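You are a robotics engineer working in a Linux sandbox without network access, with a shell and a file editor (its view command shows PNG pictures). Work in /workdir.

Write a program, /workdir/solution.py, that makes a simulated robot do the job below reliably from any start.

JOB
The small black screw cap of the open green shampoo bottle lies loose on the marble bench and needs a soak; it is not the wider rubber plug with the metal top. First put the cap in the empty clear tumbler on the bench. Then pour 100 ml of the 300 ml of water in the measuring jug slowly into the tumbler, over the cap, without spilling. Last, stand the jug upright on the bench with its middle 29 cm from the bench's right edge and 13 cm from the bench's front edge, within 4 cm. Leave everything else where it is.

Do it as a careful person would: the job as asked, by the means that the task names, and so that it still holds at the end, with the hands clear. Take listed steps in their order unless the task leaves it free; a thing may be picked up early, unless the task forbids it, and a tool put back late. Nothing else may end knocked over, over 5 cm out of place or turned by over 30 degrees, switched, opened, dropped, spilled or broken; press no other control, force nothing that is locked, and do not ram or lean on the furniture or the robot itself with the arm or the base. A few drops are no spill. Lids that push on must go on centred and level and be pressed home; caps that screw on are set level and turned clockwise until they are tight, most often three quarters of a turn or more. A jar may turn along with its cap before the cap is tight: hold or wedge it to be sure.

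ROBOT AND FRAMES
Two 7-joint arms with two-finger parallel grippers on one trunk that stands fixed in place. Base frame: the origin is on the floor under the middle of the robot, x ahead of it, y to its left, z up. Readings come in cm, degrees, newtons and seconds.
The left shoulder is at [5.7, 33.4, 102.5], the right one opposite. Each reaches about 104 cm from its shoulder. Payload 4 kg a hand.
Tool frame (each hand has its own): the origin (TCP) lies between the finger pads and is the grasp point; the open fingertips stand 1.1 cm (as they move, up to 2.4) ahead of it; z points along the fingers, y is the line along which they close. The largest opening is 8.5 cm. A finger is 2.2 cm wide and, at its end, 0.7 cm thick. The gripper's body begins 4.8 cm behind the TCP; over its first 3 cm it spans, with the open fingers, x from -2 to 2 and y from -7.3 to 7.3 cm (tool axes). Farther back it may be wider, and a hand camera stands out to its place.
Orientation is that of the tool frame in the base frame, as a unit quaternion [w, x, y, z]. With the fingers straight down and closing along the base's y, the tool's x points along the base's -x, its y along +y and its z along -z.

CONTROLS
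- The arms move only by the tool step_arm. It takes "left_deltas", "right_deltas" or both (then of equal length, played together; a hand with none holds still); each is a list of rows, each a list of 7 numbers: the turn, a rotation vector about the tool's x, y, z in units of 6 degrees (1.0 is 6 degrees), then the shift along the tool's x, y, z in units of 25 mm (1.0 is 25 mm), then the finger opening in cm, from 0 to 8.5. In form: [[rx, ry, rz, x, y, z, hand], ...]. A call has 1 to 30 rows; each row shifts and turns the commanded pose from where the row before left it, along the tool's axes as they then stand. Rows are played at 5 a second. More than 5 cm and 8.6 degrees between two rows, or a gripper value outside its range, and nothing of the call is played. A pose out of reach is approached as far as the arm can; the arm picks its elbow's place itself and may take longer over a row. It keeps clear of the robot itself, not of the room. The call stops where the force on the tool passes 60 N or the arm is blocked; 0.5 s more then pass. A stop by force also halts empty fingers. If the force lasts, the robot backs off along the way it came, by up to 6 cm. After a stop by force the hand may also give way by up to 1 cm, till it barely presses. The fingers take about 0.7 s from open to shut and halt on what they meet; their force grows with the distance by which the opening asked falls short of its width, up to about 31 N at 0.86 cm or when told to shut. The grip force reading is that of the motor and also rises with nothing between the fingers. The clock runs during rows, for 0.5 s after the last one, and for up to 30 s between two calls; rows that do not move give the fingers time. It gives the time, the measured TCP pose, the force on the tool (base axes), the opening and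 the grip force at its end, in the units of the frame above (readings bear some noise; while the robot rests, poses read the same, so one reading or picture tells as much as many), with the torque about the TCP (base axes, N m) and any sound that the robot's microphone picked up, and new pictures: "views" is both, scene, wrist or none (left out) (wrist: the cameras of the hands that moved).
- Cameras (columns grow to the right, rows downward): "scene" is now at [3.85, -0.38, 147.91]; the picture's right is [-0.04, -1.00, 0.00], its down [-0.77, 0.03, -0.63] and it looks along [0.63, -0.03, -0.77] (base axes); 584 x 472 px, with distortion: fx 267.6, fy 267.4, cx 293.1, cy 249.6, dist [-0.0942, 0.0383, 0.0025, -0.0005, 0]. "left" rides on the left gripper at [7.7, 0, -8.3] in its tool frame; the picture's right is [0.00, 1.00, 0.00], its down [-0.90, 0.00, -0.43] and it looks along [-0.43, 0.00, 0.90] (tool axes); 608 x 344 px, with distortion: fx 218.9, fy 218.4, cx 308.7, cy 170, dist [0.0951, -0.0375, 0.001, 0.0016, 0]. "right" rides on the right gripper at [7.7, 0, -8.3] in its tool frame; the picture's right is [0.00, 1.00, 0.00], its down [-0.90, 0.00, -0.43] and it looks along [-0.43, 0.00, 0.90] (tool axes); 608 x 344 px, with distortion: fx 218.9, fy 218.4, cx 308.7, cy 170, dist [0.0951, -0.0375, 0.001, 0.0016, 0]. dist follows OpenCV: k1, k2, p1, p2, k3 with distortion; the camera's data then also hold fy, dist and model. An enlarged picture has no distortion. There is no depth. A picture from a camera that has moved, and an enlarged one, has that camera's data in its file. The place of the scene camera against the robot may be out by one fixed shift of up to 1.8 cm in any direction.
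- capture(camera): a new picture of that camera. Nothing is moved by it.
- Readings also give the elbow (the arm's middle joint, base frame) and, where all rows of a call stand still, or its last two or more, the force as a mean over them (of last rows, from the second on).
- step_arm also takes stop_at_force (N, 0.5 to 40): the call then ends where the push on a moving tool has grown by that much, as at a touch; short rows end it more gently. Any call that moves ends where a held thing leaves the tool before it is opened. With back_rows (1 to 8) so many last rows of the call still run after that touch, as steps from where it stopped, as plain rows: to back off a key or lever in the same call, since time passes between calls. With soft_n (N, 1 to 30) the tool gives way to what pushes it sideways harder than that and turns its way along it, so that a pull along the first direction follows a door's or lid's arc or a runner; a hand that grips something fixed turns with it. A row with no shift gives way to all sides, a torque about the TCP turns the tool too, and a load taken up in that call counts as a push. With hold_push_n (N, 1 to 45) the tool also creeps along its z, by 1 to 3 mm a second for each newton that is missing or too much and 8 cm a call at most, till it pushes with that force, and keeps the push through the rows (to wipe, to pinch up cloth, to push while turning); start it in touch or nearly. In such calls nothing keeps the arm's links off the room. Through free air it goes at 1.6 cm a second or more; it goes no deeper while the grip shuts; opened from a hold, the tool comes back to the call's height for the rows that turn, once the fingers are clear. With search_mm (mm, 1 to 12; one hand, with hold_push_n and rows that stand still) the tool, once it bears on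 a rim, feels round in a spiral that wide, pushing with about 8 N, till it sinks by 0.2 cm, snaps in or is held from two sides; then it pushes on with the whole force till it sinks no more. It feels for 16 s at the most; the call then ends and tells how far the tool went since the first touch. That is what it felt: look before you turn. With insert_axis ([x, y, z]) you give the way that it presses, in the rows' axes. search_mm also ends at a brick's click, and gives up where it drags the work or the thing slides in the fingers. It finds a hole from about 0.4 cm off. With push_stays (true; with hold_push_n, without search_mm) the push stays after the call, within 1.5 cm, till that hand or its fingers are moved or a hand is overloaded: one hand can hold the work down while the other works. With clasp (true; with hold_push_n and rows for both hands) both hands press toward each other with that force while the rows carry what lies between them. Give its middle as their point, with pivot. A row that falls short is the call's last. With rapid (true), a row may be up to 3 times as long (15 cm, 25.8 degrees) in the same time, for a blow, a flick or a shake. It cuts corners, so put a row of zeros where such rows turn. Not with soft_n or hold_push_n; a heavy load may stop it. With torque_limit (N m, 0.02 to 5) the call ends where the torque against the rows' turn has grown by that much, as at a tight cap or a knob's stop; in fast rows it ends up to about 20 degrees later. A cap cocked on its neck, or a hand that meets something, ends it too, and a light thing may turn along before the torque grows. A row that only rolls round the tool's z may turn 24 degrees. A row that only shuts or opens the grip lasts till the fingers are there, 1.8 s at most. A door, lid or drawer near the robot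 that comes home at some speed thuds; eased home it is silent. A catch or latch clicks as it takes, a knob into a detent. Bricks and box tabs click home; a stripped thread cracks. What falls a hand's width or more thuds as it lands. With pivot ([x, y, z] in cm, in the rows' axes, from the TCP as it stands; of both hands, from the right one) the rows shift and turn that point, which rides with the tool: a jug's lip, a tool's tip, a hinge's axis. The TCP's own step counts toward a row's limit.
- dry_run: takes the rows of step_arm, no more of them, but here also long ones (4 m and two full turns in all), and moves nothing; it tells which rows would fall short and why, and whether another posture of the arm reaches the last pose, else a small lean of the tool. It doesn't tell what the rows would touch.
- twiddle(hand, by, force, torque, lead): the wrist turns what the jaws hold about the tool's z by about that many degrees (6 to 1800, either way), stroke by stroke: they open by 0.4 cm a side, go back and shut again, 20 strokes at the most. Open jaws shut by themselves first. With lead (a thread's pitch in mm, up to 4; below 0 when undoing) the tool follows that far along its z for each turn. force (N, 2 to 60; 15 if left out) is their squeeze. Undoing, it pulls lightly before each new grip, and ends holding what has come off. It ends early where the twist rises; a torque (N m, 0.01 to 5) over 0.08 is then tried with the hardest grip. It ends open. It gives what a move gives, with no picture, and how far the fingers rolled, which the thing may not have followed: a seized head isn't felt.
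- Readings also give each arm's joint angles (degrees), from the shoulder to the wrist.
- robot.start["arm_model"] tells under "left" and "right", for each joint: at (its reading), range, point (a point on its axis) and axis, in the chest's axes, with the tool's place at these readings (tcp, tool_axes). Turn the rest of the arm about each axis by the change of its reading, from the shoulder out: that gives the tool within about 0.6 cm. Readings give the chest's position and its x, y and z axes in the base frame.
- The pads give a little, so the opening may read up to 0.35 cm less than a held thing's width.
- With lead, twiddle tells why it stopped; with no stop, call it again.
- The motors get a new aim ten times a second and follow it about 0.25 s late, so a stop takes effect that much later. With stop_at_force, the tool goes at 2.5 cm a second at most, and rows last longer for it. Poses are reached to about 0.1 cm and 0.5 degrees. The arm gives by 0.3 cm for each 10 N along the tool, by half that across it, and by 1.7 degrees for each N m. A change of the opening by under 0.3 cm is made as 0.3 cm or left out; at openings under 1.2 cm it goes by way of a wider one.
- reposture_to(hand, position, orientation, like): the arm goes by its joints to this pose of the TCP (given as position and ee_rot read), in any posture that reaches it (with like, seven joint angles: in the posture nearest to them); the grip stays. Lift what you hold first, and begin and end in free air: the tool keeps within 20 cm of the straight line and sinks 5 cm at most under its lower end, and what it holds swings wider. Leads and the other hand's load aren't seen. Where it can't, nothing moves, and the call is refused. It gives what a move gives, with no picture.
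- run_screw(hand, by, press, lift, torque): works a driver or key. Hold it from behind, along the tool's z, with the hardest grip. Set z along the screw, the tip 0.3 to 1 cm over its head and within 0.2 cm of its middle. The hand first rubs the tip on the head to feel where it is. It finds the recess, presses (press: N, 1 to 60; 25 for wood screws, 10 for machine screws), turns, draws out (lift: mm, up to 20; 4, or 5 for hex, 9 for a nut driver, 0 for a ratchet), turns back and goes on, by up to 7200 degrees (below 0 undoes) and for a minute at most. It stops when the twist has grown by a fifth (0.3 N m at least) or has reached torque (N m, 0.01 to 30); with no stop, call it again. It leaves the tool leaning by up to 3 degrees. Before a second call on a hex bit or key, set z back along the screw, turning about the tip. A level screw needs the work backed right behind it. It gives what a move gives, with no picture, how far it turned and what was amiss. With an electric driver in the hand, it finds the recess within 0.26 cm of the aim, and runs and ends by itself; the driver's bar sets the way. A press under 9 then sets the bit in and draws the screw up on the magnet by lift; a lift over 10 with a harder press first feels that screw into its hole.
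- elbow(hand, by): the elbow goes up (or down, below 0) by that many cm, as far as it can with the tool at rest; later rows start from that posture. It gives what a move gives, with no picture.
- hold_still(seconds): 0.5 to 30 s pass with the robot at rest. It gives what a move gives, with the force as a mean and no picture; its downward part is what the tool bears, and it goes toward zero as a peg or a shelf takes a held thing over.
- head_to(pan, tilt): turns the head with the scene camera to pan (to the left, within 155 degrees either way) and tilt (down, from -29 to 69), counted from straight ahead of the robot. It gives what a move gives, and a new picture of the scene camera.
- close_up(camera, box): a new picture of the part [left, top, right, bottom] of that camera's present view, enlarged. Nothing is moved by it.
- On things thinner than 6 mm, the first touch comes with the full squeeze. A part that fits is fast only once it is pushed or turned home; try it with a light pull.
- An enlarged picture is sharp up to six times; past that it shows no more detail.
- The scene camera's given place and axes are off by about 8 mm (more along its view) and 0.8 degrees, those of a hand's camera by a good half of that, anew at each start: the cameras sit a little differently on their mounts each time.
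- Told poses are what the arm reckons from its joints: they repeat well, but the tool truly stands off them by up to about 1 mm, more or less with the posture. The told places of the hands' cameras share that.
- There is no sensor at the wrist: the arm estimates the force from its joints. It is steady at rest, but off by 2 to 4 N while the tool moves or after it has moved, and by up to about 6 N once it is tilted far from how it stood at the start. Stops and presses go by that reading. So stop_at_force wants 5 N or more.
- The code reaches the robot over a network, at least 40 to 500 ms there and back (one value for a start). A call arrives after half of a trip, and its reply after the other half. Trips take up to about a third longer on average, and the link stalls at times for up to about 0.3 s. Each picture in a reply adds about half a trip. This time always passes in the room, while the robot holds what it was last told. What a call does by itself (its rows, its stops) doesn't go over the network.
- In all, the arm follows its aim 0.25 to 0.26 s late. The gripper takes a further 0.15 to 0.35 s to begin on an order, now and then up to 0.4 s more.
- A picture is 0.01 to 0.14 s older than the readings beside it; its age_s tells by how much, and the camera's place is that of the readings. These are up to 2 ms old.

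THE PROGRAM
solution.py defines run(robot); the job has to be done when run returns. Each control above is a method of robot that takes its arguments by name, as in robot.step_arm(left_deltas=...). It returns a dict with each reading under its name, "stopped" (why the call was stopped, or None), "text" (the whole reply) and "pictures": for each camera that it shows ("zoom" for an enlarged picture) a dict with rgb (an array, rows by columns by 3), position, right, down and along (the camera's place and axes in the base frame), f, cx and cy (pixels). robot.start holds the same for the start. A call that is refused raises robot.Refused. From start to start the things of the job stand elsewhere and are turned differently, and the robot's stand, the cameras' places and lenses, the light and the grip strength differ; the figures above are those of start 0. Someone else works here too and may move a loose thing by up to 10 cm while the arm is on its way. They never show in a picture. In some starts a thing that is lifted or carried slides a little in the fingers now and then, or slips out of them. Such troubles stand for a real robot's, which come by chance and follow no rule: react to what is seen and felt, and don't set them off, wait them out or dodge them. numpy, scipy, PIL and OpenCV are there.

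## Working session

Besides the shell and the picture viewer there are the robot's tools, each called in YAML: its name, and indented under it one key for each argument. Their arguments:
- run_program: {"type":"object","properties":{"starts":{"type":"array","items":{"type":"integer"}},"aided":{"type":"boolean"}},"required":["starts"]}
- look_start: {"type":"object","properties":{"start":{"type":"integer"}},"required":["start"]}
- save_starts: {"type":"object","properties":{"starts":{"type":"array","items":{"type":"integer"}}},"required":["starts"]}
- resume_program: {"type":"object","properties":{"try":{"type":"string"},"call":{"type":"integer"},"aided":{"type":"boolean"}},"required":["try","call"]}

Start 0 reads:
time_s: 0.0
left_position: [32.15, 55.78, 112.6]
left_ee_rot: [0.0, 0.0, 1.0, 0.0]
left_ft_force: [0.0, 0.0, 0.0]
left_ft_torque: [0.0, 0.0, 0.0]
left_opening: 8.51
left_grip_force: 0.1
left_joint angles: [-34.8, 4.3, 7.2, 87.4, -0.6, 88.4, -138.0]
left_elbow: [8.3, 35.3, 144.4]
right_position: [39.41, -23.72, 110.29]
right_ee_rot: [0.0, 0.0, 1.0, 0.001]
right_ft_force: [0.0, 0.0, 0.0]
right_ft_torque: [0.0, 0.0, 0.0]
right_opening: 8.51
right_grip_force: 0.1
right_joint angles: [-45.1, 19.8, -82.4, 89.7, 19.6, 87.7, 142.4]
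right_elbow: [14.92, -43.5, 142.31]
chest position: [0.0, 0.01, 102.49]
chest axes: [[1.0, 0.0, 0.0], [0.0, 1.0, 0.0], [0.0, 0.0, 1.0]]
head pan, tilt: [-2.3, 50.6]
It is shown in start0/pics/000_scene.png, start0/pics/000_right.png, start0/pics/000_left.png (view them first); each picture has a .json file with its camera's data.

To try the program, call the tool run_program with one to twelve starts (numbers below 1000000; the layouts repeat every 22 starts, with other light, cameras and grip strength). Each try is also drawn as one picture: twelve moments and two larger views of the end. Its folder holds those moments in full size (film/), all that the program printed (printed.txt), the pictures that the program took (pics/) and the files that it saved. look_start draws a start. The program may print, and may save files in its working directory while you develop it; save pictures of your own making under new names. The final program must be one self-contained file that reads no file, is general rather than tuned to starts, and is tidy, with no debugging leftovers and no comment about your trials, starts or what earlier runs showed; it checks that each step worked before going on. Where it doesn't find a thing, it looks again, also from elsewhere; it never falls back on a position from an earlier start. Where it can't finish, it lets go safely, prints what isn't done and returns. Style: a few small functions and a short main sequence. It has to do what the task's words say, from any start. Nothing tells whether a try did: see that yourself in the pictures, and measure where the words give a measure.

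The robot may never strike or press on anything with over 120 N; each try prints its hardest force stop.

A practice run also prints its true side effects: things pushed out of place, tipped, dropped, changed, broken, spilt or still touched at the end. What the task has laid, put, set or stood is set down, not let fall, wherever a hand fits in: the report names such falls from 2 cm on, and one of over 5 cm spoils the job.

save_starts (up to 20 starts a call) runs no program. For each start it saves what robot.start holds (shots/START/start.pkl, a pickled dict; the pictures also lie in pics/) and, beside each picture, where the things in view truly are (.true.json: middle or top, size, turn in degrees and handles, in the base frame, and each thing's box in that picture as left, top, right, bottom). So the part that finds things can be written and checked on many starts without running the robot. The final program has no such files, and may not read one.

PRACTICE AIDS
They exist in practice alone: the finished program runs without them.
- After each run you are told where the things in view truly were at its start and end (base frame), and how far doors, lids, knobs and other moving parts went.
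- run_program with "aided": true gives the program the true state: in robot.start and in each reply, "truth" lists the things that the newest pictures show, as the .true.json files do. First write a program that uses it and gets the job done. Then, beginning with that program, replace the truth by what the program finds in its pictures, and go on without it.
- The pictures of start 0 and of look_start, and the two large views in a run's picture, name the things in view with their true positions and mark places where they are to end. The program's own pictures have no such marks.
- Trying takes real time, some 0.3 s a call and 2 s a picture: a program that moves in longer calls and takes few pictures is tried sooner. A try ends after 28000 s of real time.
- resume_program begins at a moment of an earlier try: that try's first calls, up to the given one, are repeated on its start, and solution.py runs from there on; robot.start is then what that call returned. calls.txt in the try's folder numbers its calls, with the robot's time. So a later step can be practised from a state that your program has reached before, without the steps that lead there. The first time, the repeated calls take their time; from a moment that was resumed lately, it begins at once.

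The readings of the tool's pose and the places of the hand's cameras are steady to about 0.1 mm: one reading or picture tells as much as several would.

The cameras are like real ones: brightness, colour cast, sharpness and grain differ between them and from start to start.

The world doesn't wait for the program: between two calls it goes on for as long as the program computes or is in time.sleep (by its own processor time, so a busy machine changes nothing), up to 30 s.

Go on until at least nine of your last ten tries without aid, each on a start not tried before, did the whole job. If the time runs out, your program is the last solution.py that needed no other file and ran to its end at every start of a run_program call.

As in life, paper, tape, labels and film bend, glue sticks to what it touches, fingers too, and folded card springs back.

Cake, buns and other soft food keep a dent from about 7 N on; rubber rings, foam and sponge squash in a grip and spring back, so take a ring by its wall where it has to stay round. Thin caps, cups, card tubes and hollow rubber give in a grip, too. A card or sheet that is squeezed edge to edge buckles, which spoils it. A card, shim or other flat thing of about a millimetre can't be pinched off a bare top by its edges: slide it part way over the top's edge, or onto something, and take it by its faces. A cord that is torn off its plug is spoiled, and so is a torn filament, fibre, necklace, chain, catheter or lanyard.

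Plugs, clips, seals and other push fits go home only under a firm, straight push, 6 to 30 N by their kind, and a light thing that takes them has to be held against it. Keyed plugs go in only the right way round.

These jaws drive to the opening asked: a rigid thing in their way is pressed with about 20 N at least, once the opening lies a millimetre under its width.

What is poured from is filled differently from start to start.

```bash
cd /workdir; ls -laR . | head -50; cat start0/pics/*.json; nproc; python3 -c "import cv2, scipy, numpy; print(cv2.__version__, scipy.__version__, numpy.__version__)"; python3 --version
```

```text
.:
total 16
drwxr-xr-x  4 agent agent 4096 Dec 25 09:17 .
drwxr-xr-x 22 root  root  4096 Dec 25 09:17 ..
drwxr-xr-x  2 agent agent 4096 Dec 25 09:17 pics
drwxr-xr-x  3 agent agent 4096 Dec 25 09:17 start0

./pics:
total 8
drwxr-xr-x 2 agent agent 4096 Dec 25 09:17 .
drwxr-xr-x 4 agent agent 4096 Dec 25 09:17 ..

./start0:
total 12
drwxr-xr-x 3 agent agent 4096 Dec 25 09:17 .
drwxr-xr-x 4 agent agent 4096 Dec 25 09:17 ..
drwxr-xr-x 2 agent agent 4096 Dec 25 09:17 pics

./start0/pics:
total 960
drwxr-xr-x 2 agent agent   4096 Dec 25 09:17 .
drwxr-xr-x 3 agent agent   4096 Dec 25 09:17 ..
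-rw-r--r-- 1 agent agent    268 Jan  1  1970 000_left.json
-rw-r--r-- 1 agent agent 246323 Jan  1  1970 000_left.png
-rw-r--r-- 1 agent agent    271 Jan  1  1970 000_right.json
-rw-r--r-- 1 agent agent 319053 Jan  1  1970 000_right.png
-rw-r--r-- 1 agent agent    274 Jan  1  1970 000_scene.json
-rw-r--r-- 1 agent agent 390036 Jan  1  1970 000_scene.png
{"position": [24.5, 55.71, 120.96], "right": [-0.0018, 1.0, 0.0007], "down": [0.9021, 0.0013, 0.4316], "along": [0.4316, 0.0014, -0.9021], "f": 218.9, "cx": 308.7, "cy": 170.0, "fy": 218.4, "dist": [0.0951, -0.0375, 0.001, 0.0016, 0], "model": "radial", "age_s": 0.02}{"position": [31.73, -23.72, 118.46], "right": [-0.0021, 1.0, 0.0031], "down": [0.9023, 0.0006, 0.4312], "along": [0.4312, 0.0037, -0.9022], "f": 218.9, "cx": 308.7, "cy": 170.0, "fy": 218.4, "dist": [0.0951, -0.0375, 0.001, 0.0016, 0], "model": "radial", "age_s": 0.022}{"position": [3.85, -0.38, 147.91], "right": [-0.0407, -0.9992, 0.0], "down": [-0.772, 0.0314, -0.6348], "along": [0.6343, -0.0258, -0.7726], "f": 267.6, "cx": 293.1, "cy": 249.6, "fy": 267.4, "dist": [-0.0942, 0.0383, 0.0025, -0.0005, 0], "model": "radial", "age_s": 0.022}2
4.12.0 1.16.1 2.3.5
Python 3.13.15
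```

View /workdir/start0/pics/000_scene.png

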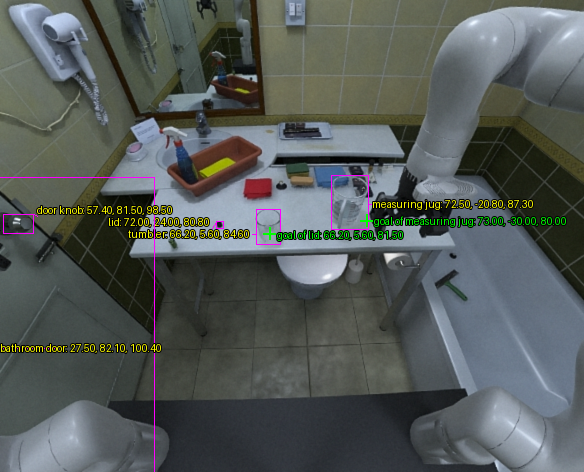

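View /workdir/start0/pics/000_right.png

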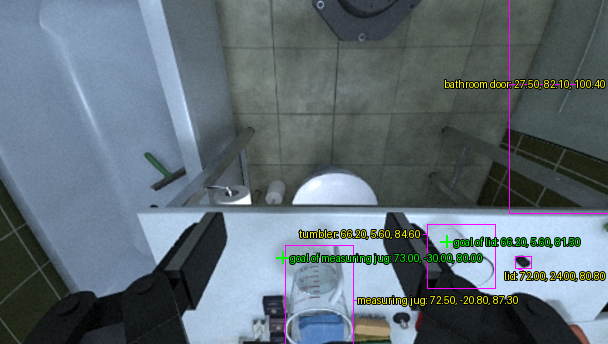

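View /workdir/start0/pics/000_left.png

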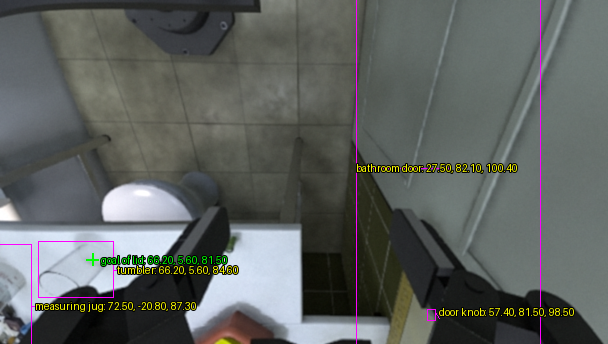

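save_starts:
  starts: [0,1,2,3,4,5,6,7,8,9,10,11,12,13,14,15,16,17,18,19]

```text
shots/0: start.pkl, pics/000_scene.true.json, pics/000_right.true.json, pics/000_left.true.json
shots/1: start.pkl, pics/000_scene.true.json, pics/000_right.true.json, pics/000_left.true.json
shots/2: start.pkl, pics/000_scene.true.json, pics/000_right.true.json, pics/000_left.true.json
shots/3: start.pkl, pics/000_scene.true.json, pics/000_right.true.json, pics/000_left.true.json
shots/4: start.pkl, pics/000_scene.true.json, pics/000_right.true.json, pics/000_left.true.json
shots/5: start.pkl, pics/000_scene.true.json, pics/000_right.true.json, pics/000_left.true.json
shots/6: start.pkl, pics/000_scene.true.json, pics/000_right.true.json, pics/000_left.true.json
shots/7: start.pkl, pics/000_scene.true.json, pics/000_right.true.json, pics/000_left.true.json
shots/8: start.pkl, pics/000_scene.true.json, pics/000_right.true.json, pics/000_left.true.json
shots/9: start.pkl, pics/000_scene.true.json, pics/000_right.true.json, pics/000_left.true.json
shots/10: start.pkl, pics/000_scene.true.json, pics/000_right.true.json, pics/000_left.true.json
shots/11: start.pkl, pics/000_scene.true.json, pics/000_right.true.json, pics/000_left.true.json
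shots/12: start.pkl, pics/000_scene.true.json, pics/000_right.true.json, pics/000_left.true.json
shots/13: start.pkl, pics/000_scene.true.json, pics/000_right.true.json, pics/000_left.true.json
shots/14: start.pkl, pics/000_scene.true.json, pics/000_right.true.json, pics/000_left.true.json
shots/15: start.pkl, pics/000_scene.true.json, pics/000_right.true.json, pics/000_left.true.json
shots/16: start.pkl, pics/000_scene.true.json, pics/000_right.true.json, pics/000_left.true.json
shots/17: start.pkl, pics/000_scene.true.json, pics/000_right.true.json, pics/000_left.true.json
shots/18: start.pkl, pics/000_scene.true.json, pics/000_right.true.json, pics/000_left.true.json
shots/19: start.pkl, pics/000_scene.true.json, pics/000_right.true.json, pics/000_left.true.json
```

look_start:
  start: 1

```text
time_s: 0.0
left_position: [42.22, 18.14, 115.67]
left_ee_rot: [0.0, 0.0, 1.0, 0.0]
left_ft_force: [0.0, 0.0, 0.0]
left_ft_torque: [0.0, 0.0, 0.0]
left_opening: 8.53
left_grip_force: 0.0
left_joint angles: [-1.3, 13.0, -31.5, 73.3, 6.8, 95.5, 151.2]
left_elbow: [15.19, 33.79, 143.51]
right_position: [33.94, -16.23, 118.98]
right_ee_rot: [0.0, 0.0, 1.0, 0.0]
right_ft_force: [0.0, 0.0, 0.0]
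right_ft_torque: [0.0, 0.0, 0.0]
right_opening: 8.53
right_grip_force: 0.0
right_joint angles: [31.4, 2.2, 0.6, 77.9, 0.0, 99.9, 149.3]
right_elbow: [7.6, -32.62, 144.49]
chest position: [-0.02, 0.0, 102.49]
chest axes: [[1.0, -0.0002, 0.0], [0.0002, 1.0, 0.0], [0.0, 0.0, 1.0]]
head pan, tilt: [-4.7, 53.7]
pictures: runs/002_start1/pics/000_scene.png, runs/002_start1/pics/000_right.png, runs/002_start1/pics/000_left.png
```

save_starts:
  starts: [20,21,22,23,24,25,26,27,28,29,30,31,32,33,34,35,36,37,38,39]

```text
shots/20: start.pkl, pics/000_scene.true.json, pics/000_right.true.json, pics/000_left.true.json
shots/21: start.pkl, pics/000_scene.true.json, pics/000_right.true.json, pics/000_left.true.json
shots/22: start.pkl, pics/000_scene.true.json, pics/000_right.true.json, pics/000_left.true.json
shots/23: start.pkl, pics/000_scene.true.json, pics/000_right.true.json, pics/000_left.true.json
shots/24: start.pkl, pics/000_scene.true.json, pics/000_right.true.json, pics/000_left.true.json
shots/25: start.pkl, pics/000_scene.true.json, pics/000_right.true.json, pics/000_left.true.json
shots/26: start.pkl, pics/000_scene.true.json, pics/000_right.true.json, pics/000_left.true.json
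shots/27: start.pkl, pics/000_scene.true.json, pics/000_right.true.json, pics/000_left.true.json
shots/28: start.pkl, pics/000_scene.true.json, pics/000_right.true.json, pics/000_left.true.json
shots/29: start.pkl, pics/000_scene.true.json, pics/000_right.true.json, pics/000_left.true.json
shots/30: start.pkl, pics/000_scene.true.json, pics/000_right.true.json, pics/000_left.true.json
shots/31: start.pkl, pics/000_scene.true.json, pics/000_right.true.json, pics/000_left.true.json
shots/32: start.pkl, pics/000_scene.true.json, pics/000_right.true.json, pics/000_left.true.json
shots/33: start.pkl, pics/000_scene.true.json, pics/000_right.true.json, pics/000_left.true.json
shots/34: start.pkl, pics/000_scene.true.json, pics/000_right.true.json, pics/000_left.true.json
shots/35: start.pkl, pics/000_scene.true.json, pics/000_right.true.json, pics/000_left.true.json
shots/36: start.pkl, pics/000_scene.true.json, pics/000_right.true.json, pics/000_left.true.json
shots/37: start.pkl, pics/000_scene.true.json, pics/000_right.true.json, pics/000_left.true.json
shots/38: start.pkl, pics/000_scene.true.json, pics/000_right.true.json, pics/000_left.true.json
shots/39: start.pkl, pics/000_scene.true.json, pics/000_right.true.json, pics/000_left.true.json
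```

```bash
cd /workdir; ls -R shots/0; cat shots/0/pics/000_scene.true.json; echo; python3 -c "
import pickle
s=pickle.load(open('shots/0/start.pkl','rb'))
for k,v in s.items():
    if k=='pictures':
        for c,p in v.items(): print(c,{a:(b if a!='rgb' else b.shape) for a,b in p.items()})
    else: print(k,v)
"
```

```text
shots/0:
pics
start.pkl

shots/0/pics:
000_left.json
000_left.png
000_left.true.json
000_right.json
000_right.png
000_right.true.json
000_scene.json
000_scene.png
000_scene.true.json
{"time_s": 0.0, "things": [{"name": "lid", "centre": [72.0, 24.0, 80.8], "size": [2.1, 2.1, 1.6], "yaw": -90.0, "tilt": 0, "foot_top_z": [80.0, 81.6], "box": [216, 221, 223, 228]}, {"name": "tumbler", "centre": [66.2, 5.6, 84.6], "size": [8.0, 7.8, 9.2], "yaw": 119.0, "tilt": 0, "foot_top_z": [80.0, 89.2], "box": [256, 209, 280, 244]}, {"name": "measuring jug", "centre": [72.5, -20.8, 87.3], "size": [16.6, 11.5, 14.5], "yaw": 158.0, "tilt": 0, "foot_top_z": [80.0, 94.5], "handles": [[65.5, -17.9, 88.5]], "box": [331, 175, 368, 229]}, {"name": "front strip", "top": [72.8, -2.7, 80.0], "size": [111.0, 25.0], "yaw": -90.0}, {"name": "bathroom door", "centre": [27.5, 82.1, 100.4], "handles": [[57.4, 75.7, 98.5]], "moves": "turns", "axis": [0.0, 0.0, -1.0], "pivot": [-7.7, 79.4, 0.0], "now": 0.0, "shut_open": [0.0, 88.0], "box": [-41, 177, 154, 522]}, {"name": "door knob", "centre": [57.4, 81.5, 98.5], "handles": [[57.4, 75.5, 98.5]], "moves": "turns", "axis": [0.0, -1.0, 0.0], "pivot": [57.4, 80.2, 98.5], "now": -0.0, "shut_open": [0.0, 60.0], "box": [3, 214, 33, 233]}]}
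stopped None
text time_s: 0.0
left_position: [32.15, 55.78, 112.6]
left_ee_rot: [0.0, 0.0, 1.0, 0.0]
left_ft_force: [0.0, 0.0, 0.0]
left_ft_torque: [0.0, 0.0, 0.0]
left_opening: 8.51
left_grip_force: 0.1
left_joint angles: [-34.8, 4.3, 7.2, 87.4, -0.6, 88.4, -138.0]
left_elbow: [8.3, 35.3, 144.4]
right_position: [39.41, -23.72, 110.29]
right_ee_rot: [0.0, 0.0, 1.0, 0.001]
right_ft_force: [0.0, 0.0, 0.0]
right_ft_torque: [0.0, 0.0, 0.0]
right_opening: 8.51
right_grip_force: 0.1
right_joint angles: [-45.1, 19.8, -82.4, 89.7, 19.6, 87.7, 142.4]
right_elbow: [14.92, -43.5, 142.31]
chest position: [0.0, 0.01, 102.49]
chest axes: [[1.0, 0.0, 0.0], [0.0, 1.0, 0.0], [0.0, 0.0, 1.0]]
head pan, tilt: [-2.3, 50.6]
time_s 0.0
left_position [32.15, 55.78, 112.6]
left_ee_rot [0.0, 0.0, 1.0, 0.0]
left_ft_force [0.0, 0.0, 0.0]
left_ft_torque [0.0, 0.0, 0.0]
left_opening 8.51
left_grip_force 0.1
left_joint angles [-34.8, 4.3, 7.2, 87.4, -0.6, 88.4, -138.0]
left_elbow [8.3, 35.3, 144.4]
right_position [39.41, -23.72, 110.29]
right_ee_rot [0.0, 0.0, 1.0, 0.001]
right_ft_force [0.0, 0.0, 0.0]
right_ft_torque [0.0, 0.0, 0.0]
right_opening 8.51
right_grip_force 0.1
right_joint angles [-45.1, 19.8, -82.4, 89.7, 19.6, 87.7, 142.4]
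right_elbow [14.92, -43.5, 142.31]
chest position [0.0, 0.01, 102.49]
chest axes [[1.0, 0.0, 0.0], [0.0, 1.0, 0.0], [0.0, 0.0, 1.0]]
head pan, tilt [-2.3, 50.6]
scene {'position': array([  3.85,  -0.38, 147.91]), 'right': array([-0.0407, -0.9992,  0.    ]), 'down': array([-0.772 ,  0.0314, -0.6348]), 'along': array([ 0.6343, -0.0258, -0.7726]), 'f': 267.6, 'cx': 293.1, 'cy': 249.6, 'fy': 267.4, 'dist': array([-0.0942,  0.0383,  0.0025, -0.0005,  0.    ]), 'model': 'radial', 'age_s': 0.022, 'rgb': (472, 584, 3)}
right {'position': array([ 31.73, -23.72, 118.46]), 'right': array([-0.0021,  1.    ,  0.0031]), 'down': array([9.023e-01, 6.000e-04, 4.312e-01]), 'along': array([ 0.4312,  0.0037, -0.9022]), 'f': 218.9, 'cx': 308.7, 'cy': 170.0, 'fy': 218.4, 'dist': array([ 0.0951, -0.0375,  0.001 ,  0.0016,  0.    ]), 'model': 'radial', 'age_s': 0.022, 'rgb': (344, 608, 3)}
left {'position': array([ 24.5 ,  55.71, 120.96]), 'right': array([-1.8e-03,  1.0e+00,  7.0e-04]), 'down': array([0.9021, 0.0013, 0.4316]), 'along': array([ 0.4316,  0.0014, -0.9021]), 'f': 218.9, 'cx': 308.7, 'cy': 170.0, 'fy': 218.4, 'dist': array([ 0.0951, -0.0375,  0.001 ,  0.0016,  0.    ]), 'model': 'radial', 'age_s': 0.02, 'rgb': (344, 608, 3)}
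arm_model {'left': {'at': [-34.84, 4.26, 7.15, 87.37, -0.57, 88.39, -137.99], 'range': [[-175.0, 175.0], [-126.0, 126.0], [-175.0, 175.0], [2.0, 145.0], [-175.0, 175.0], [-117.0, 117.0], [-175.0, 175.0]], 'point': [[6.0, 33.0, -12.84], [5.69, 33.44, 0.0], [6.61, 34.86, 20.98], [8.32, 35.27, 41.95], [24.23, 48.74, 41.37], [32.11, 55.81, 41.07], [32.14, 55.79, 24.33]], 'axis': [[0.0, 0.0, -1.0], [-0.5712, 0.8208, 0.0], [0.0609, 0.0424, 0.9972], [-0.6687, 0.7434, 0.0092], [0.743, 0.6687, -0.0278], [-0.669, 0.7433, -0.0007], [0.0007, -0.0003, -1.0]], 'slides': [False, False, False, False, False, False, False], 'tcp': [32.15, 55.79, 10.12], 'tool_axes': [[-1.0, 0.0004, -0.0007], [0.0004, 1.0, -0.0003], [0.0007, -0.0003, -1.0]]}, 'right': {'at': [-45.08, 19.84, -82.35, 89.66, 19.61, 87.65, 142.39], 'range': [[-175.0, 175.0], [-126.0, 126.0], [-175.0, 175.0], [2.0, 145.0], [-175.0, 175.0], [-117.0, 117.0], [-175.0, 175.0]], 'point': [[6.0, -33.0, -12.84], [5.62, -33.38, 0.0], [10.21, -38.88, 19.79], [14.89, -43.46, 39.79], [31.03, -30.27, 39.18], [39.4, -23.79, 38.76], [39.4, -23.75, 22.02]], 'axis': [[0.0, 0.0, 1.0], [0.7081, 0.7061, 0.0], [-0.2396, 0.2403, -0.9407], [-0.5641, 0.7541, 0.3363], [-0.7916, -0.6098, 0.0396], [-0.6103, 0.7922, 0.0011], [-0.0004, -0.0017, 1.0]], 'slides': [False, False, False, False, False, False, False], 'tcp': [39.4, -23.73, 7.81], 'tool_axes': [[-1.0, 0.0001, -0.0004], [0.0001, 1.0, 0.0017], [0.0004, 0.0017, -1.0]]}}
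```

```bash
cd /workdir; python3 -c "
import pickle, json
for i in range(40):
    s=pickle.load(open(f'shots/{i}/start.pkl','rb'))
    th={}
    for c in ['scene','left','right']:
        for t in json.load(open(f'shots/{i}/pics/000_{c}.true.json'))['things']: th.setdefault(t['name'],t)
    g=lambda n,k: th.get(n,{}).get(k)
    print(i,'lid',g('lid','centre'),g('lid','size'),g('lid','tilt'),'| tum',g('tumbler','centre'),g('tumbler','size'),'| jug',g('measuring jug','centre'),g('measuring jug','size'),g('measuring jug','yaw'),g('measuring jug','handles'),'| strip',g('front strip','top'),g('front strip','size'),g('front strip','yaw'), [n for n in th if n not in ('lid','tumbler','measuring jug','front strip','bathroom door','door knob')])
print()
for i in range(40):
    s=pickle.load(open(f'shots/{i}/start.pkl','rb'))
    print(i,s['left_position'],s['left_ee_rot'],s['right_position'],s['right_ee_rot'],s['chest position'],s['head pan, tilt'],s['pictures']['scene']['position'],s['pictures']['scene']['f'],s['pictures']['left']['f'],s['pictures']['right']['f'])
"
python3 -c "
from PIL import Image, ImageDraw
for k in range(4):
    W=Image.new('RGB',(584*3,472*2))
    for j in range(6):
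        i=k*6+j
        im=Image.open(f'/workdir/shots/{i}/pics/000_scene.png').convert('RGB'); ImageDraw.Draw(im).text((5,5),str(i),fill='red')
        W.paste(im,(584*(j%3),472*(j//3)))
    W.save(f'/tmp/m{k}.png')
"
```

```text
0 lid [72.0, 24.0, 80.8] [2.1, 2.1, 1.6] 0 | tum [66.2, 5.6, 84.6] [8.0, 7.8, 9.2] | jug [72.5, -20.8, 87.3] [16.6, 11.5, 14.5] 158.0 [[65.5, -17.9, 88.5]] | strip [72.8, -2.7, 80.0] [111.0, 25.0] -90.0 []
1 lid [72.0, 24.0, 80.8] [2.1, 2.1, 1.6] 0 | tum [75.2, 13.0, 84.6] [8.0, 7.8, 9.2] | jug [70.4, -3.2, 87.3] [16.6, 11.5, 14.5] -32.0 [[76.9, -7.2, 88.5]] | strip None None None ['shampoo miniature']
2 lid [77.0, 29.0, 80.8] [2.1, 2.1, 1.6] 0 | tum [69.9, 11.7, 84.6] [8.0, 7.8, 9.2] | jug [89.0, -10.2, 87.3] [16.6, 11.5, 14.5] -94.0 [[88.4, -17.8, 88.5]] | strip [77.8, 2.2, 80.0] [111.0, 25.0] -90.0 []
3 lid [77.0, 34.0, 80.8] [2.1, 2.1, 1.6] 0 | tum [69.5, 8.5, 84.6] [8.0, 7.8, 9.2] | jug [74.3, -8.9, 87.3] [16.6, 11.5, 14.5] 69.0 [[77.0, -1.7, 88.5]] | strip None None None []
4 lid [72.0, 24.0, 80.8] [2.1, 2.1, 1.6] 0 | tum [72.2, 10.8, 84.6] [8.0, 7.8, 9.2] | jug [66.6, -9.1, 87.3] [16.6, 11.5, 14.5] 69.0 [[69.3, -2.0, 88.5]] | strip [72.8, -2.8, 80.0] [111.0, 25.0] -90.0 []
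5 lid [72.0, 34.0, 80.8] [2.1, 2.1, 1.6] 0 | tum [68.6, 17.8, 84.6] [8.0, 7.8, 9.2] | jug [79.6, -7.2, 87.3] [16.6, 11.5, 14.5] -56.0 [[83.8, -13.5, 88.5]] | strip [72.8, 7.2, 80.0] [111.0, 25.0] -90.0 []
6 lid [72.0, 24.0, 80.8] [2.1, 2.1, 1.6] 0 | tum [65.7, 2.9, 84.6] [8.0, 7.8, 9.2] | jug [76.9, -16.6, 87.3] [16.6, 11.5, 14.5] -120.0 [[73.0, -23.1, 88.5]] | strip [72.8, -2.8, 80.0] [111.0, 25.0] -90.0 ['door bolt']
7 lid [82.0, 24.0, 80.8] [2.1, 2.1, 1.6] 0 | tum [78.6, 11.8, 84.6] [8.0, 7.8, 9.2] | jug [78.0, -15.4, 87.3] [16.6, 11.5, 14.5] -103.0 [[76.3, -22.8, 88.5]] | strip [82.8, -2.8, 80.0] [111.0, 25.0] -90.0 []
8 lid [77.0, 29.0, 80.8] [2.1, 2.1, 1.6] 0 | tum [73.1, 6.5, 84.6] [8.0, 7.8, 9.2] | jug [77.6, -14.4, 87.3] [16.6, 11.5, 14.5] -164.0 [[70.3, -16.5, 88.5]] | strip [77.8, 2.2, 80.0] [111.0, 25.0] -90.0 []
9 lid [77.0, 34.0, 80.8] [2.1, 2.1, 1.6] 0 | tum [75.9, 21.1, 84.6] [8.0, 7.8, 9.2] | jug [82.6, -3.6, 87.3] [16.6, 11.5, 14.5] 152.0 [[75.9, 0.0, 88.5]] | strip [77.8, 7.2, 80.0] [111.0, 25.0] -90.0 []
10 lid [77.0, 29.0, 80.8] [2.1, 2.1, 1.6] 0 | tum [82.0, 18.7, 84.6] [8.0, 7.8, 9.2] | jug [70.6, -0.6, 87.3] [16.6, 11.5, 14.5] -90.0 [[70.6, -8.2, 88.5]] | strip [77.8, 2.2, 80.0] [111.0, 25.0] -90.0 []
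11 lid [82.0, 29.0, 80.8] [2.1, 2.1, 1.6] 0 | tum [82.1, 17.5, 84.6] [8.0, 7.8, 9.2] | jug [90.4, -5.9, 87.3] [16.6, 11.5, 14.5] 102.0 [[88.9, 1.5, 88.5]] | strip [82.8, 2.3, 80.0] [111.0, 25.0] -90.0 []
12 lid [72.0, 29.0, 80.8] [2.1, 2.1, 1.6] 0 | tum [65.2, 13.8, 84.6] [8.0, 7.8, 9.2] | jug [74.3, -5.0, 87.3] [16.6, 11.5, 14.5] -147.0 [[67.9, -9.1, 88.5]] | strip [72.8, 2.2, 80.0] [111.0, 25.0] -90.0 []
13 lid [72.0, 29.0, 80.8] [2.1, 2.1, 1.6] 0 | tum [72.1, 18.8, 84.6] [8.0, 7.8, 9.2] | jug [76.6, -9.8, 87.3] [16.6, 11.5, 14.5] 45.0 [[81.9, -4.4, 88.5]] | strip [72.8, 2.3, 80.0] [111.0, 25.0] -90.0 []
14 lid [77.0, 34.0, 80.8] [2.1, 2.1, 1.6] 0 | tum [79.5, 22.6, 84.6] [8.0, 7.8, 9.2] | jug [77.7, -7.7, 87.3] [16.6, 11.5, 14.5] 75.0 [[79.8, -0.4, 88.5]] | strip [77.8, 7.2, 80.0] [111.0, 25.0] -90.0 []
15 lid [77.0, 34.0, 80.8] [2.1, 2.1, 1.6] 0 | tum [74.8, 44.3, 84.6] [8.0, 7.8, 9.2] | jug [83.5, -7.2, 87.3] [16.6, 11.5, 14.5] -161.0 [[76.3, -9.6, 88.5]] | strip [77.8, 7.2, 80.0] [111.0, 25.0] -90.0 []
16 lid [77.0, 29.0, 80.8] [2.1, 2.1, 1.6] 0 | tum [71.7, -7.1, 84.6] [8.0, 7.8, 9.2] | jug [88.6, -11.9, 87.3] [16.6, 11.5, 14.5] 86.0 [[89.1, -4.3, 88.5]] | strip [77.8, 2.3, 80.0] [111.0, 25.0] -90.0 []
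17 lid [72.0, 24.0, 80.8] [2.1, 2.1, 1.6] 0 | tum [77.9, 14.2, 84.6] [8.0, 7.8, 9.2] | jug [70.3, -10.2, 87.3] [16.6, 11.5, 14.5] -57.0 [[74.4, -16.6, 88.5]] | strip [72.8, -2.8, 80.0] [111.0, 25.0] -90.0 []
18 lid [77.0, 24.0, 80.8] [2.1, 2.1, 1.6] 0 | tum [72.3, 16.7, 84.6] [8.0, 7.8, 9.2] | jug [75.2, -1.6, 87.3] [16.6, 11.5, 14.5] -134.0 [[70.0, -7.0, 88.5]] | strip None None None []
19 lid [72.0, 34.0, 80.8] [2.1, 2.1, 1.6] 0 | tum [75.4, 41.8, 84.6] [8.0, 7.8, 9.2] | jug [70.1, 0.3, 87.3] [16.6, 11.5, 14.5] -129.0 [[65.3, -5.6, 88.5]] | strip [72.8, 7.2, 80.0] [111.0, 25.0] -90.0 []
20 lid [72.0, 34.0, 80.8] [2.1, 2.1, 1.6] 0 | tum [65.8, 14.4, 84.6] [8.0, 7.8, 9.2] | jug [67.8, -10.0, 87.3] [16.6, 11.5, 14.5] -108.0 [[65.5, -17.2, 88.5]] | strip [72.8, 7.2, 80.0] [111.0, 25.0] -90.0 []
21 lid [77.0, 34.0, 80.8] [2.1, 2.1, 1.6] 0 | tum [74.6, 24.5, 84.6] [8.0, 7.8, 9.2] | jug [81.0, 6.5, 87.3] [16.6, 11.5, 14.5] -63.0 [[84.4, -0.2, 88.5]] | strip [77.8, 7.2, 80.0] [111.0, 25.0] -90.0 []
22 lid [72.0, 24.0, 80.8] [2.1, 2.1, 1.6] 0 | tum [66.2, 5.6, 84.6] [8.0, 7.8, 9.2] | jug [72.5, -20.8, 87.3] [16.6, 11.5, 14.5] 158.0 [[65.5, -17.9, 88.5]] | strip [72.8, -2.8, 80.0] [111.0, 25.0] -90.0 ['shampoo miniature']
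23 lid [72.0, 24.0, 80.8] [2.1, 2.1, 1.6] 0 | tum [75.2, 13.0, 84.6] [8.0, 7.8, 9.2] | jug [70.4, -3.2, 87.3] [16.6, 11.5, 14.5] -32.0 [[76.9, -7.2, 88.5]] | strip None None None []
24 lid [77.0, 29.0, 80.8] [2.1, 2.1, 1.6] 0 | tum [69.9, 11.7, 84.6] [8.0, 7.8, 9.2] | jug [89.0, -10.2, 87.3] [16.6, 11.5, 14.5] -94.0 [[88.4, -17.8, 88.5]] | strip [77.8, 2.2, 80.0] [111.0, 25.0] -90.0 []
25 lid [77.0, 34.0, 80.8] [2.1, 2.1, 1.6] 0 | tum [69.5, 8.5, 84.6] [8.0, 7.8, 9.2] | jug [74.3, -8.9, 87.3] [16.6, 11.5, 14.5] 69.0 [[77.0, -1.7, 88.5]] | strip [77.8, 7.2, 80.0] [111.0, 25.0] -90.0 []
26 lid [72.0, 24.0, 80.8] [2.1, 2.1, 1.6] 0 | tum [72.2, 10.8, 84.6] [8.0, 7.8, 9.2] | jug [66.6, -9.1, 87.3] [16.6, 11.5, 14.5] 69.0 [[69.3, -2.0, 88.5]] | strip [72.8, -2.8, 80.0] [111.0, 25.0] -90.0 []
27 lid [72.0, 34.0, 80.8] [2.1, 2.1, 1.6] 0 | tum [68.6, 17.8, 84.6] [8.0, 7.8, 9.2] | jug [79.6, -7.2, 87.3] [16.6, 11.5, 14.5] -56.0 [[83.8, -13.5, 88.5]] | strip [72.8, 7.2, 80.0] [111.0, 25.0] -90.0 []
28 lid [72.0, 24.0, 80.8] [2.1, 2.1, 1.6] 0 | tum [65.7, 2.9, 84.6] [8.0, 7.8, 9.2] | jug [76.9, -16.6, 87.3] [16.6, 11.5, 14.5] -120.0 [[73.0, -23.1, 88.5]] | strip [72.8, -2.8, 80.0] [111.0, 25.0] -90.0 []
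29 lid [82.0, 24.0, 80.8] [2.1, 2.1, 1.6] 0 | tum [78.6, 11.8, 84.6] [8.0, 7.8, 9.2] | jug [78.1, -15.4, 87.3] [16.6, 11.5, 14.5] -103.0 [[76.3, -22.7, 88.5]] | strip [82.8, -2.7, 80.0] [111.0, 25.0] -90.0 []
30 lid [77.0, 29.0, 80.8] [2.1, 2.1, 1.6] 0 | tum [73.1, 6.5, 84.6] [8.0, 7.8, 9.2] | jug [77.6, -14.4, 87.3] [16.6, 11.5, 14.5] -164.0 [[70.3, -16.5, 88.5]] | strip [77.8, 2.2, 80.0] [111.0, 25.0] -90.0 []
31 lid [77.0, 34.0, 80.8] [2.1, 2.1, 1.6] 0 | tum [75.9, 21.1, 84.6] [8.0, 7.8, 9.2] | jug [82.6, -3.6, 87.3] [16.6, 11.5, 14.5] 152.0 [[75.9, 0.0, 88.5]] | strip [77.8, 7.2, 80.0] [111.0, 25.0] -90.0 []
32 lid [77.0, 29.0, 80.8] [2.1, 2.1, 1.6] 0 | tum [82.0, 18.7, 84.6] [8.0, 7.8, 9.2] | jug [70.6, -0.6, 87.3] [16.6, 11.5, 14.5] -90.0 [[70.6, -8.2, 88.5]] | strip None None None []
33 lid [82.0, 29.0, 80.8] [2.1, 2.1, 1.6] 0 | tum [82.1, 17.5, 84.6] [8.0, 7.8, 9.2] | jug [90.4, -6.0, 87.3] [16.6, 11.5, 14.5] 102.0 [[88.9, 1.5, 88.5]] | strip [82.8, 2.2, 80.0] [111.0, 25.0] -90.0 []
34 lid [72.0, 29.0, 80.8] [2.1, 2.1, 1.6] 0 | tum [65.2, 13.8, 84.6] [8.0, 7.8, 9.2] | jug [74.3, -5.0, 87.3] [16.6, 11.5, 14.5] -147.0 [[67.9, -9.1, 88.5]] | strip [72.8, 2.3, 80.0] [111.0, 25.0] -90.0 []
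35 lid [72.0, 29.0, 80.8] [2.1, 2.1, 1.6] 0 | tum [72.1, 18.8, 84.6] [8.0, 7.8, 9.2] | jug [76.6, -9.8, 87.3] [16.6, 11.5, 14.5] 45.0 [[81.9, -4.4, 88.5]] | strip [72.8, 2.2, 80.0] [111.0, 25.0] -90.0 []
36 lid [77.0, 34.0, 80.8] [2.1, 2.1, 1.6] 0 | tum [79.5, 22.6, 84.6] [8.0, 7.8, 9.2] | jug [77.7, -7.7, 87.3] [16.6, 11.5, 14.5] 75.0 [[79.8, -0.4, 88.5]] | strip [77.8, 7.2, 80.0] [111.0, 25.0] -90.0 []
37 lid [77.0, 34.0, 80.8] [2.1, 2.1, 1.6] 0 | tum [74.8, 44.3, 84.6] [8.0, 7.8, 9.2] | jug [83.5, -7.2, 87.3] [16.6, 11.5, 14.5] -161.0 [[76.3, -9.6, 88.5]] | strip [77.8, 7.2, 80.0] [111.0, 25.0] -90.0 []
38 lid [77.0, 29.0, 80.8] [2.1, 2.1, 1.6] 0 | tum [71.7, -7.1, 84.6] [8.0, 7.8, 9.2] | jug [88.6, -11.9, 87.3] [16.6, 11.5, 14.5] 86.0 [[89.1, -4.3, 88.5]] | strip [77.8, 2.3, 80.0] [111.0, 25.0] -90.0 []
39 lid [72.0, 24.0, 80.8] [2.1, 2.1, 1.6] 0 | tum [77.9, 14.2, 84.6] [8.0, 7.8, 9.2] | jug [70.3, -10.2, 87.3] [16.6, 11.5, 14.5] -57.0 [[74.4, -16.6, 88.5]] | strip [72.8, -2.8, 80.0] [111.0, 25.0] -90.0 []

0 [32.15, 55.78, 112.6] [0.0, 0.0, 1.0, 0.0] [39.41, -23.72, 110.29] [0.0, 0.0, 1.0, 0.001] [0.0, 0.01, 102.49] [-2.3, 50.6] [  3.85  -0.38 147.91] 267.6 218.9 218.9
1 [42.22, 18.14, 115.67] [0.0, 0.0, 1.0, 0.0] [33.94, -16.23, 118.98] [0.0, 0.0, 1.0, 0.0] [-0.02, 0.0, 102.49] [-4.7, 53.7] [  3.4   -0.74 147.42] 250.4 218.9 218.9
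2 [30.06, 58.2, 112.63] [-0.002, 0.001, 1.0, -0.001] [35.17, -13.36, 118.23] [0.0, 0.0, 1.0, 0.0] [-0.0, -0.0, 102.47] [-0.2, 50.4] [ 3.8800e+00 -3.0000e-02  1.4795e+02] 253.2 218.9 218.9
3 [41.24, 20.29, 114.73] [0.0, 0.0, 1.0, 0.0] [42.75, -17.13, 110.36] [0.002, 0.001, 1.0, 0.0] [0.0, -0.0, 102.47] [1.5, 37.1] [  5.36   0.28 150.33] 254.1 218.9 218.9
4 [42.73, 17.04, 113.92] [0.0, 0.0, 1.0, 0.0] [35.12, -13.52, 116.25] [0.0, 0.001, 1.0, 0.0] [-0.01, -0.02, 102.48] [-1.8, 40.5] [  5.02  -0.34 149.68] 287.4 218.9 218.9
5 [28.44, 59.88, 117.63] [0.0, 0.0, 1.0, 0.0] [34.94, -13.8, 116.46] [0.0, -0.001, 1.0, 0.0] [-0.0, -0.03, 102.47] [3.8, 35.6] [  5.47   0.74 150.62] 329.0 218.9 218.9
6 [32.27, 55.93, 110.31] [0.001, -0.001, 1.0, 0.0] [40.3, -22.23, 116.81] [0.001, 0.001, 1.0, 0.0] [0.01, -0.01, 102.48] [-3.4, 35.2] [  5.51  -0.67 150.7 ] 265.6 218.9 218.9
7 [31.07, 57.25, 112.52] [0.001, 0.0, 1.0, 0.0] [43.39, -15.19, 110.22] [-0.001, 0.001, 1.0, 0.0] [0.0, -0.0, 102.49] [0.1, 33.0] [5.7000e+00 1.0000e-02 1.5112e+02] 290.1 218.9 218.9
8 [42.75, 16.94, 113.18] [0.0, 0.0, 1.0, 0.0] [34.93, -13.85, 120.08] [0.0, 0.0, 1.0, 0.0] [0.0, -0.01, 102.48] [-1.6, 29.1] [  5.96  -0.33 151.89] 260.8 218.9 218.9
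9 [38.25, 25.54, 119.04] [0.0, 0.0, 1.0, 0.0] [44.94, -9.67, 110.3] [0.0, 0.0, 1.0, 0.0] [-0.01, -0.01, 102.49] [4.2, 37.1] [  5.33   0.79 150.33] 257.8 218.9 218.9
10 [28.84, 59.55, 120.6] [0.0, 0.0, 1.0, 0.0] [34.9, -14.05, 119.52] [0.0, 0.0, 1.0, 0.0] [-0.01, -0.01, 102.49] [-0.8, 41.5] [ 4.9300e+00 -1.4000e-01  1.4949e+02] 279.9 218.9 218.9
11 [29.62, 58.85, 118.46] [0.0, 0.0, 1.0, 0.0] [44.18, -12.77, 110.27] [0.0, -0.001, 1.0, 0.0] [0.0, -0.0, 102.49] [0.3, 32.4] [5.7500e+00 6.0000e-02 1.5125e+02] 325.4 218.9 218.9
12 [42.28, 17.94, 113.11] [-0.002, 0.001, 1.0, 0.0] [36.48, -9.2, 114.93] [0.0, 0.0, 1.0, 0.0] [-0.02, 0.01, 102.49] [2.9, 42.7] [  4.79   0.53 149.28] 323.7 218.9 218.9
13 [29.44, 58.98, 118.12] [0.0, 0.0, 1.0, 0.0] [44.39, -11.9, 110.31] [-0.001, 0.001, 1.0, 0.0] [-0.01, -0.01, 102.49] [-0.7, 29.2] [ 5.9500e+00 -1.3000e-01  1.5188e+02] 252.4 218.9 218.9
14 [27.85, 60.01, 113.95] [0.0, 0.0, 1.0, 0.0] [44.51, -11.51, 110.3] [0.0, 0.0, 1.0, 0.0] [0.0, 0.0, 102.48] [6.0, 43.1] [  4.7    1.08 149.2 ] 280.9 218.9 218.9
15 [42.5, 33.91, 110.28] [0.0, 0.0, 1.0, 0.0] [37.1, -6.32, 120.14] [0.0, 0.0, 1.0, 0.0] [0.01, -0.01, 102.46] [8.6, 51.9] [  3.58   1.39 147.7 ] 247.0 218.9 218.9
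16 [32.83, 55.38, 115.62] [0.0, 0.0, 1.0, 0.0] [40.48, -21.75, 110.31] [0.0, 0.001, 1.0, -0.001] [-0.01, 0.01, 102.48] [-0.9, 52.8] [  3.55  -0.15 147.56] 285.4 218.9 218.9
17 [30.49, 57.94, 117.51] [0.0, 0.0, 1.0, 0.0] [35.62, -12.19, 115.53] [0.0, 0.0, 1.0, 0.0] [-0.01, -0.01, 102.45] [-2.5, 41.6] [  4.91  -0.45 149.49] 252.1 218.9 218.9
18 [29.4, 58.79, 110.34] [0.0, 0.0, 1.0, 0.0] [36.15, -10.45, 120.25] [0.0, 0.0, 1.0, 0.0] [0.0, 0.01, 102.47] [1.1, 38.5] [  5.22   0.2  150.06] 299.9 218.9 218.9
19 [35.07, 29.77, 118.06] [0.0, 0.001, 1.0, 0.0] [44.74, -10.71, 110.3] [0.001, 0.0, 1.0, 0.001] [-0.01, 0.0, 102.48] [2.1, 43.9] [  4.66   0.39 149.06] 296.4 218.9 218.9
20 [34.62, 14.71, 120.91] [0.0, 0.0, 1.0, 0.0] [36.83, -7.71, 118.27] [0.0, 0.0, 1.0, 0.0] [-0.0, 0.0, 102.47] [7.4, 48.6] [  4.03   1.25 148.24] 293.4 218.9 218.9
21 [26.84, 61.22, 120.41] [0.0, 0.0, 1.0, 0.001] [43.67, -14.34, 113.53] [0.0, 0.0, 1.0, 0.0] [0.01, -0.01, 102.47] [4.6, 36.9] [  5.34   0.88 150.36] 326.6 218.9 218.9
22 [43.36, 15.39, 110.36] [0.001, 0.001, 1.0, 0.0] [34.9, -14.06, 116.75] [0.0, 0.0, 1.0, 0.0] [-0.0, -0.01, 102.5] [-4.7, 55.4] [  3.16  -0.72 147.15] 262.7 218.9 218.9
23 [30.27, 58.19, 118.01] [0.0, -0.001, 1.0, 0.0] [35.54, -12.26, 115.49] [0.0, 0.0, 1.0, 0.0] [0.01, -0.0, 102.46] [-4.6, 36.7] [  5.35  -0.88 150.4 ] 278.3 218.9 218.9
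24 [30.13, 58.24, 114.3] [0.0, 0.0, 1.0, 0.0] [43.4, -15.3, 113.1] [-0.001, 0.003, 1.0, 0.002] [-0.01, 0.0, 102.49] [1.8, 49.5] [  3.99   0.31 148.09] 260.1 218.9 218.9
25 [42.49, 17.54, 115.02] [0.0, 0.0, 1.0, 0.0] [34.45, -15.12, 117.38] [-0.001, 0.002, 1.0, 0.0] [-0.01, 0.0, 102.48] [7.9, 40.1] [  4.97   1.46 149.75] 251.2 218.9 218.9
26 [40.84, 21.11, 115.75] [0.0, 0.0, 1.0, 0.0] [34.78, -14.37, 116.26] [0.0, 0.0, 1.0, 0.0] [-0.0, -0.0, 102.48] [-0.8, 36.4] [  5.42  -0.16 150.47] 305.7 218.9 218.9
27 [28.52, 59.83, 117.3] [0.0, 0.0, 1.0, 0.0] [36.47, -9.14, 119.27] [0.0, 0.0, 1.0, 0.0] [-0.0, 0.01, 102.5] [4.8, 34.5] [  5.54   0.93 150.83] 320.7 218.9 218.9
28 [32.39, 55.9, 116.1] [0.0, 0.0, 1.0, 0.0] [40.4, -22.02, 110.34] [0.001, 0.0, 1.0, 0.0] [0.0, -0.01, 102.49] [-2.4, 44.5] [  4.6   -0.43 148.96] 318.3 218.9 218.9
29 [41.6, 19.61, 114.89] [0.0, 0.0, 1.0, 0.0] [35.05, -13.6, 117.73] [-0.001, 0.0, 1.0, -0.001] [-0.01, -0.01, 102.48] [-3.4, 45.2] [  4.51  -0.6  148.84] 283.0 218.9 218.9
30 [31.0, 57.23, 110.35] [0.0, 0.0, 1.0, 0.0] [34.04, -15.99, 117.03] [0.0, 0.0, 1.0, 0.0] [0.01, -0.01, 102.47] [-3.0, 46.9] [  4.3   -0.53 148.53] 279.0 218.9 218.9
31 [38.68, 24.96, 112.75] [0.001, -0.001, 1.0, 0.0] [36.92, -7.19, 116.77] [0.001, -0.002, 1.0, -0.002] [-0.01, 0.01, 102.47] [4.5, 30.2] [  5.87   0.9  151.68] 301.7 218.9 218.9
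32 [31.89, 20.0, 121.49] [0.0, 0.0, 1.0, 0.0] [42.91, -16.53, 114.2] [0.002, 0.0, 1.0, 0.0] [0.02, -0.02, 102.49] [-0.7, 49.5] [ 3.9900e+00 -1.2000e-01  1.4809e+02] 299.4 218.9 218.9
33 [29.66, 58.79, 116.91] [0.0, 0.0, 1.0, 0.0] [34.51, -14.95, 118.02] [0.0, 0.0, 1.0, 0.0] [0.01, 0.01, 102.49] [-0.5, 43.2] [ 4.7400e+00 -9.0000e-02  1.4919e+02] 317.0 218.9 218.9
34 [39.77, 23.14, 115.79] [0.002, 0.0, 1.0, -0.001] [34.83, -14.29, 117.5] [-0.001, -0.001, 1.0, 0.0] [-0.01, 0.0, 102.49] [4.5, 36.3] [  5.4    0.87 150.48] 261.1 218.9 218.9
35 [29.45, 59.0, 118.1] [0.0, 0.0, 1.0, 0.0] [36.55, -8.87, 117.39] [-0.001, 0.0, 1.0, 0.0] [0.01, 0.0, 102.46] [1.4, 39.8] [  5.09   0.26 149.81] 328.8 218.9 218.9
36 [28.37, 59.98, 120.36] [0.0, 0.0, 1.0, 0.0] [44.34, -12.09, 110.32] [0.0, 0.0, 1.0, 0.0] [-0.01, 0.02, 102.48] [1.2, 46.4] [  4.37   0.21 148.62] 295.0 218.9 218.9
37 [35.91, 28.75, 117.89] [-0.001, 0.0, 1.0, 0.0] [45.26, -8.19, 112.72] [0.0, 0.0, 1.0, 0.0] [0.01, 0.01, 102.49] [4.7, 32.9] [  5.67   0.92 151.15] 309.0 218.9 218.9
38 [32.65, 55.42, 110.32] [0.0, 0.0, 1.0, -0.001] [40.7, -21.44, 117.34] [0.001, 0.0, 1.0, 0.0] [0.0, -0.0, 102.48] [0.5, 42.3] [4.8500e+00 1.0000e-01 1.4937e+02] 326.4 218.9 218.9
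39 [33.2, 17.56, 119.96] [0.0, 0.001, 1.0, 0.0] [41.6, -19.6, 110.3] [0.001, 0.0, 1.0, 0.002] [0.0, -0.01, 102.48] [-2.8, 37.3] [  5.33  -0.53 150.29] 285.2 218.9 218.9
```

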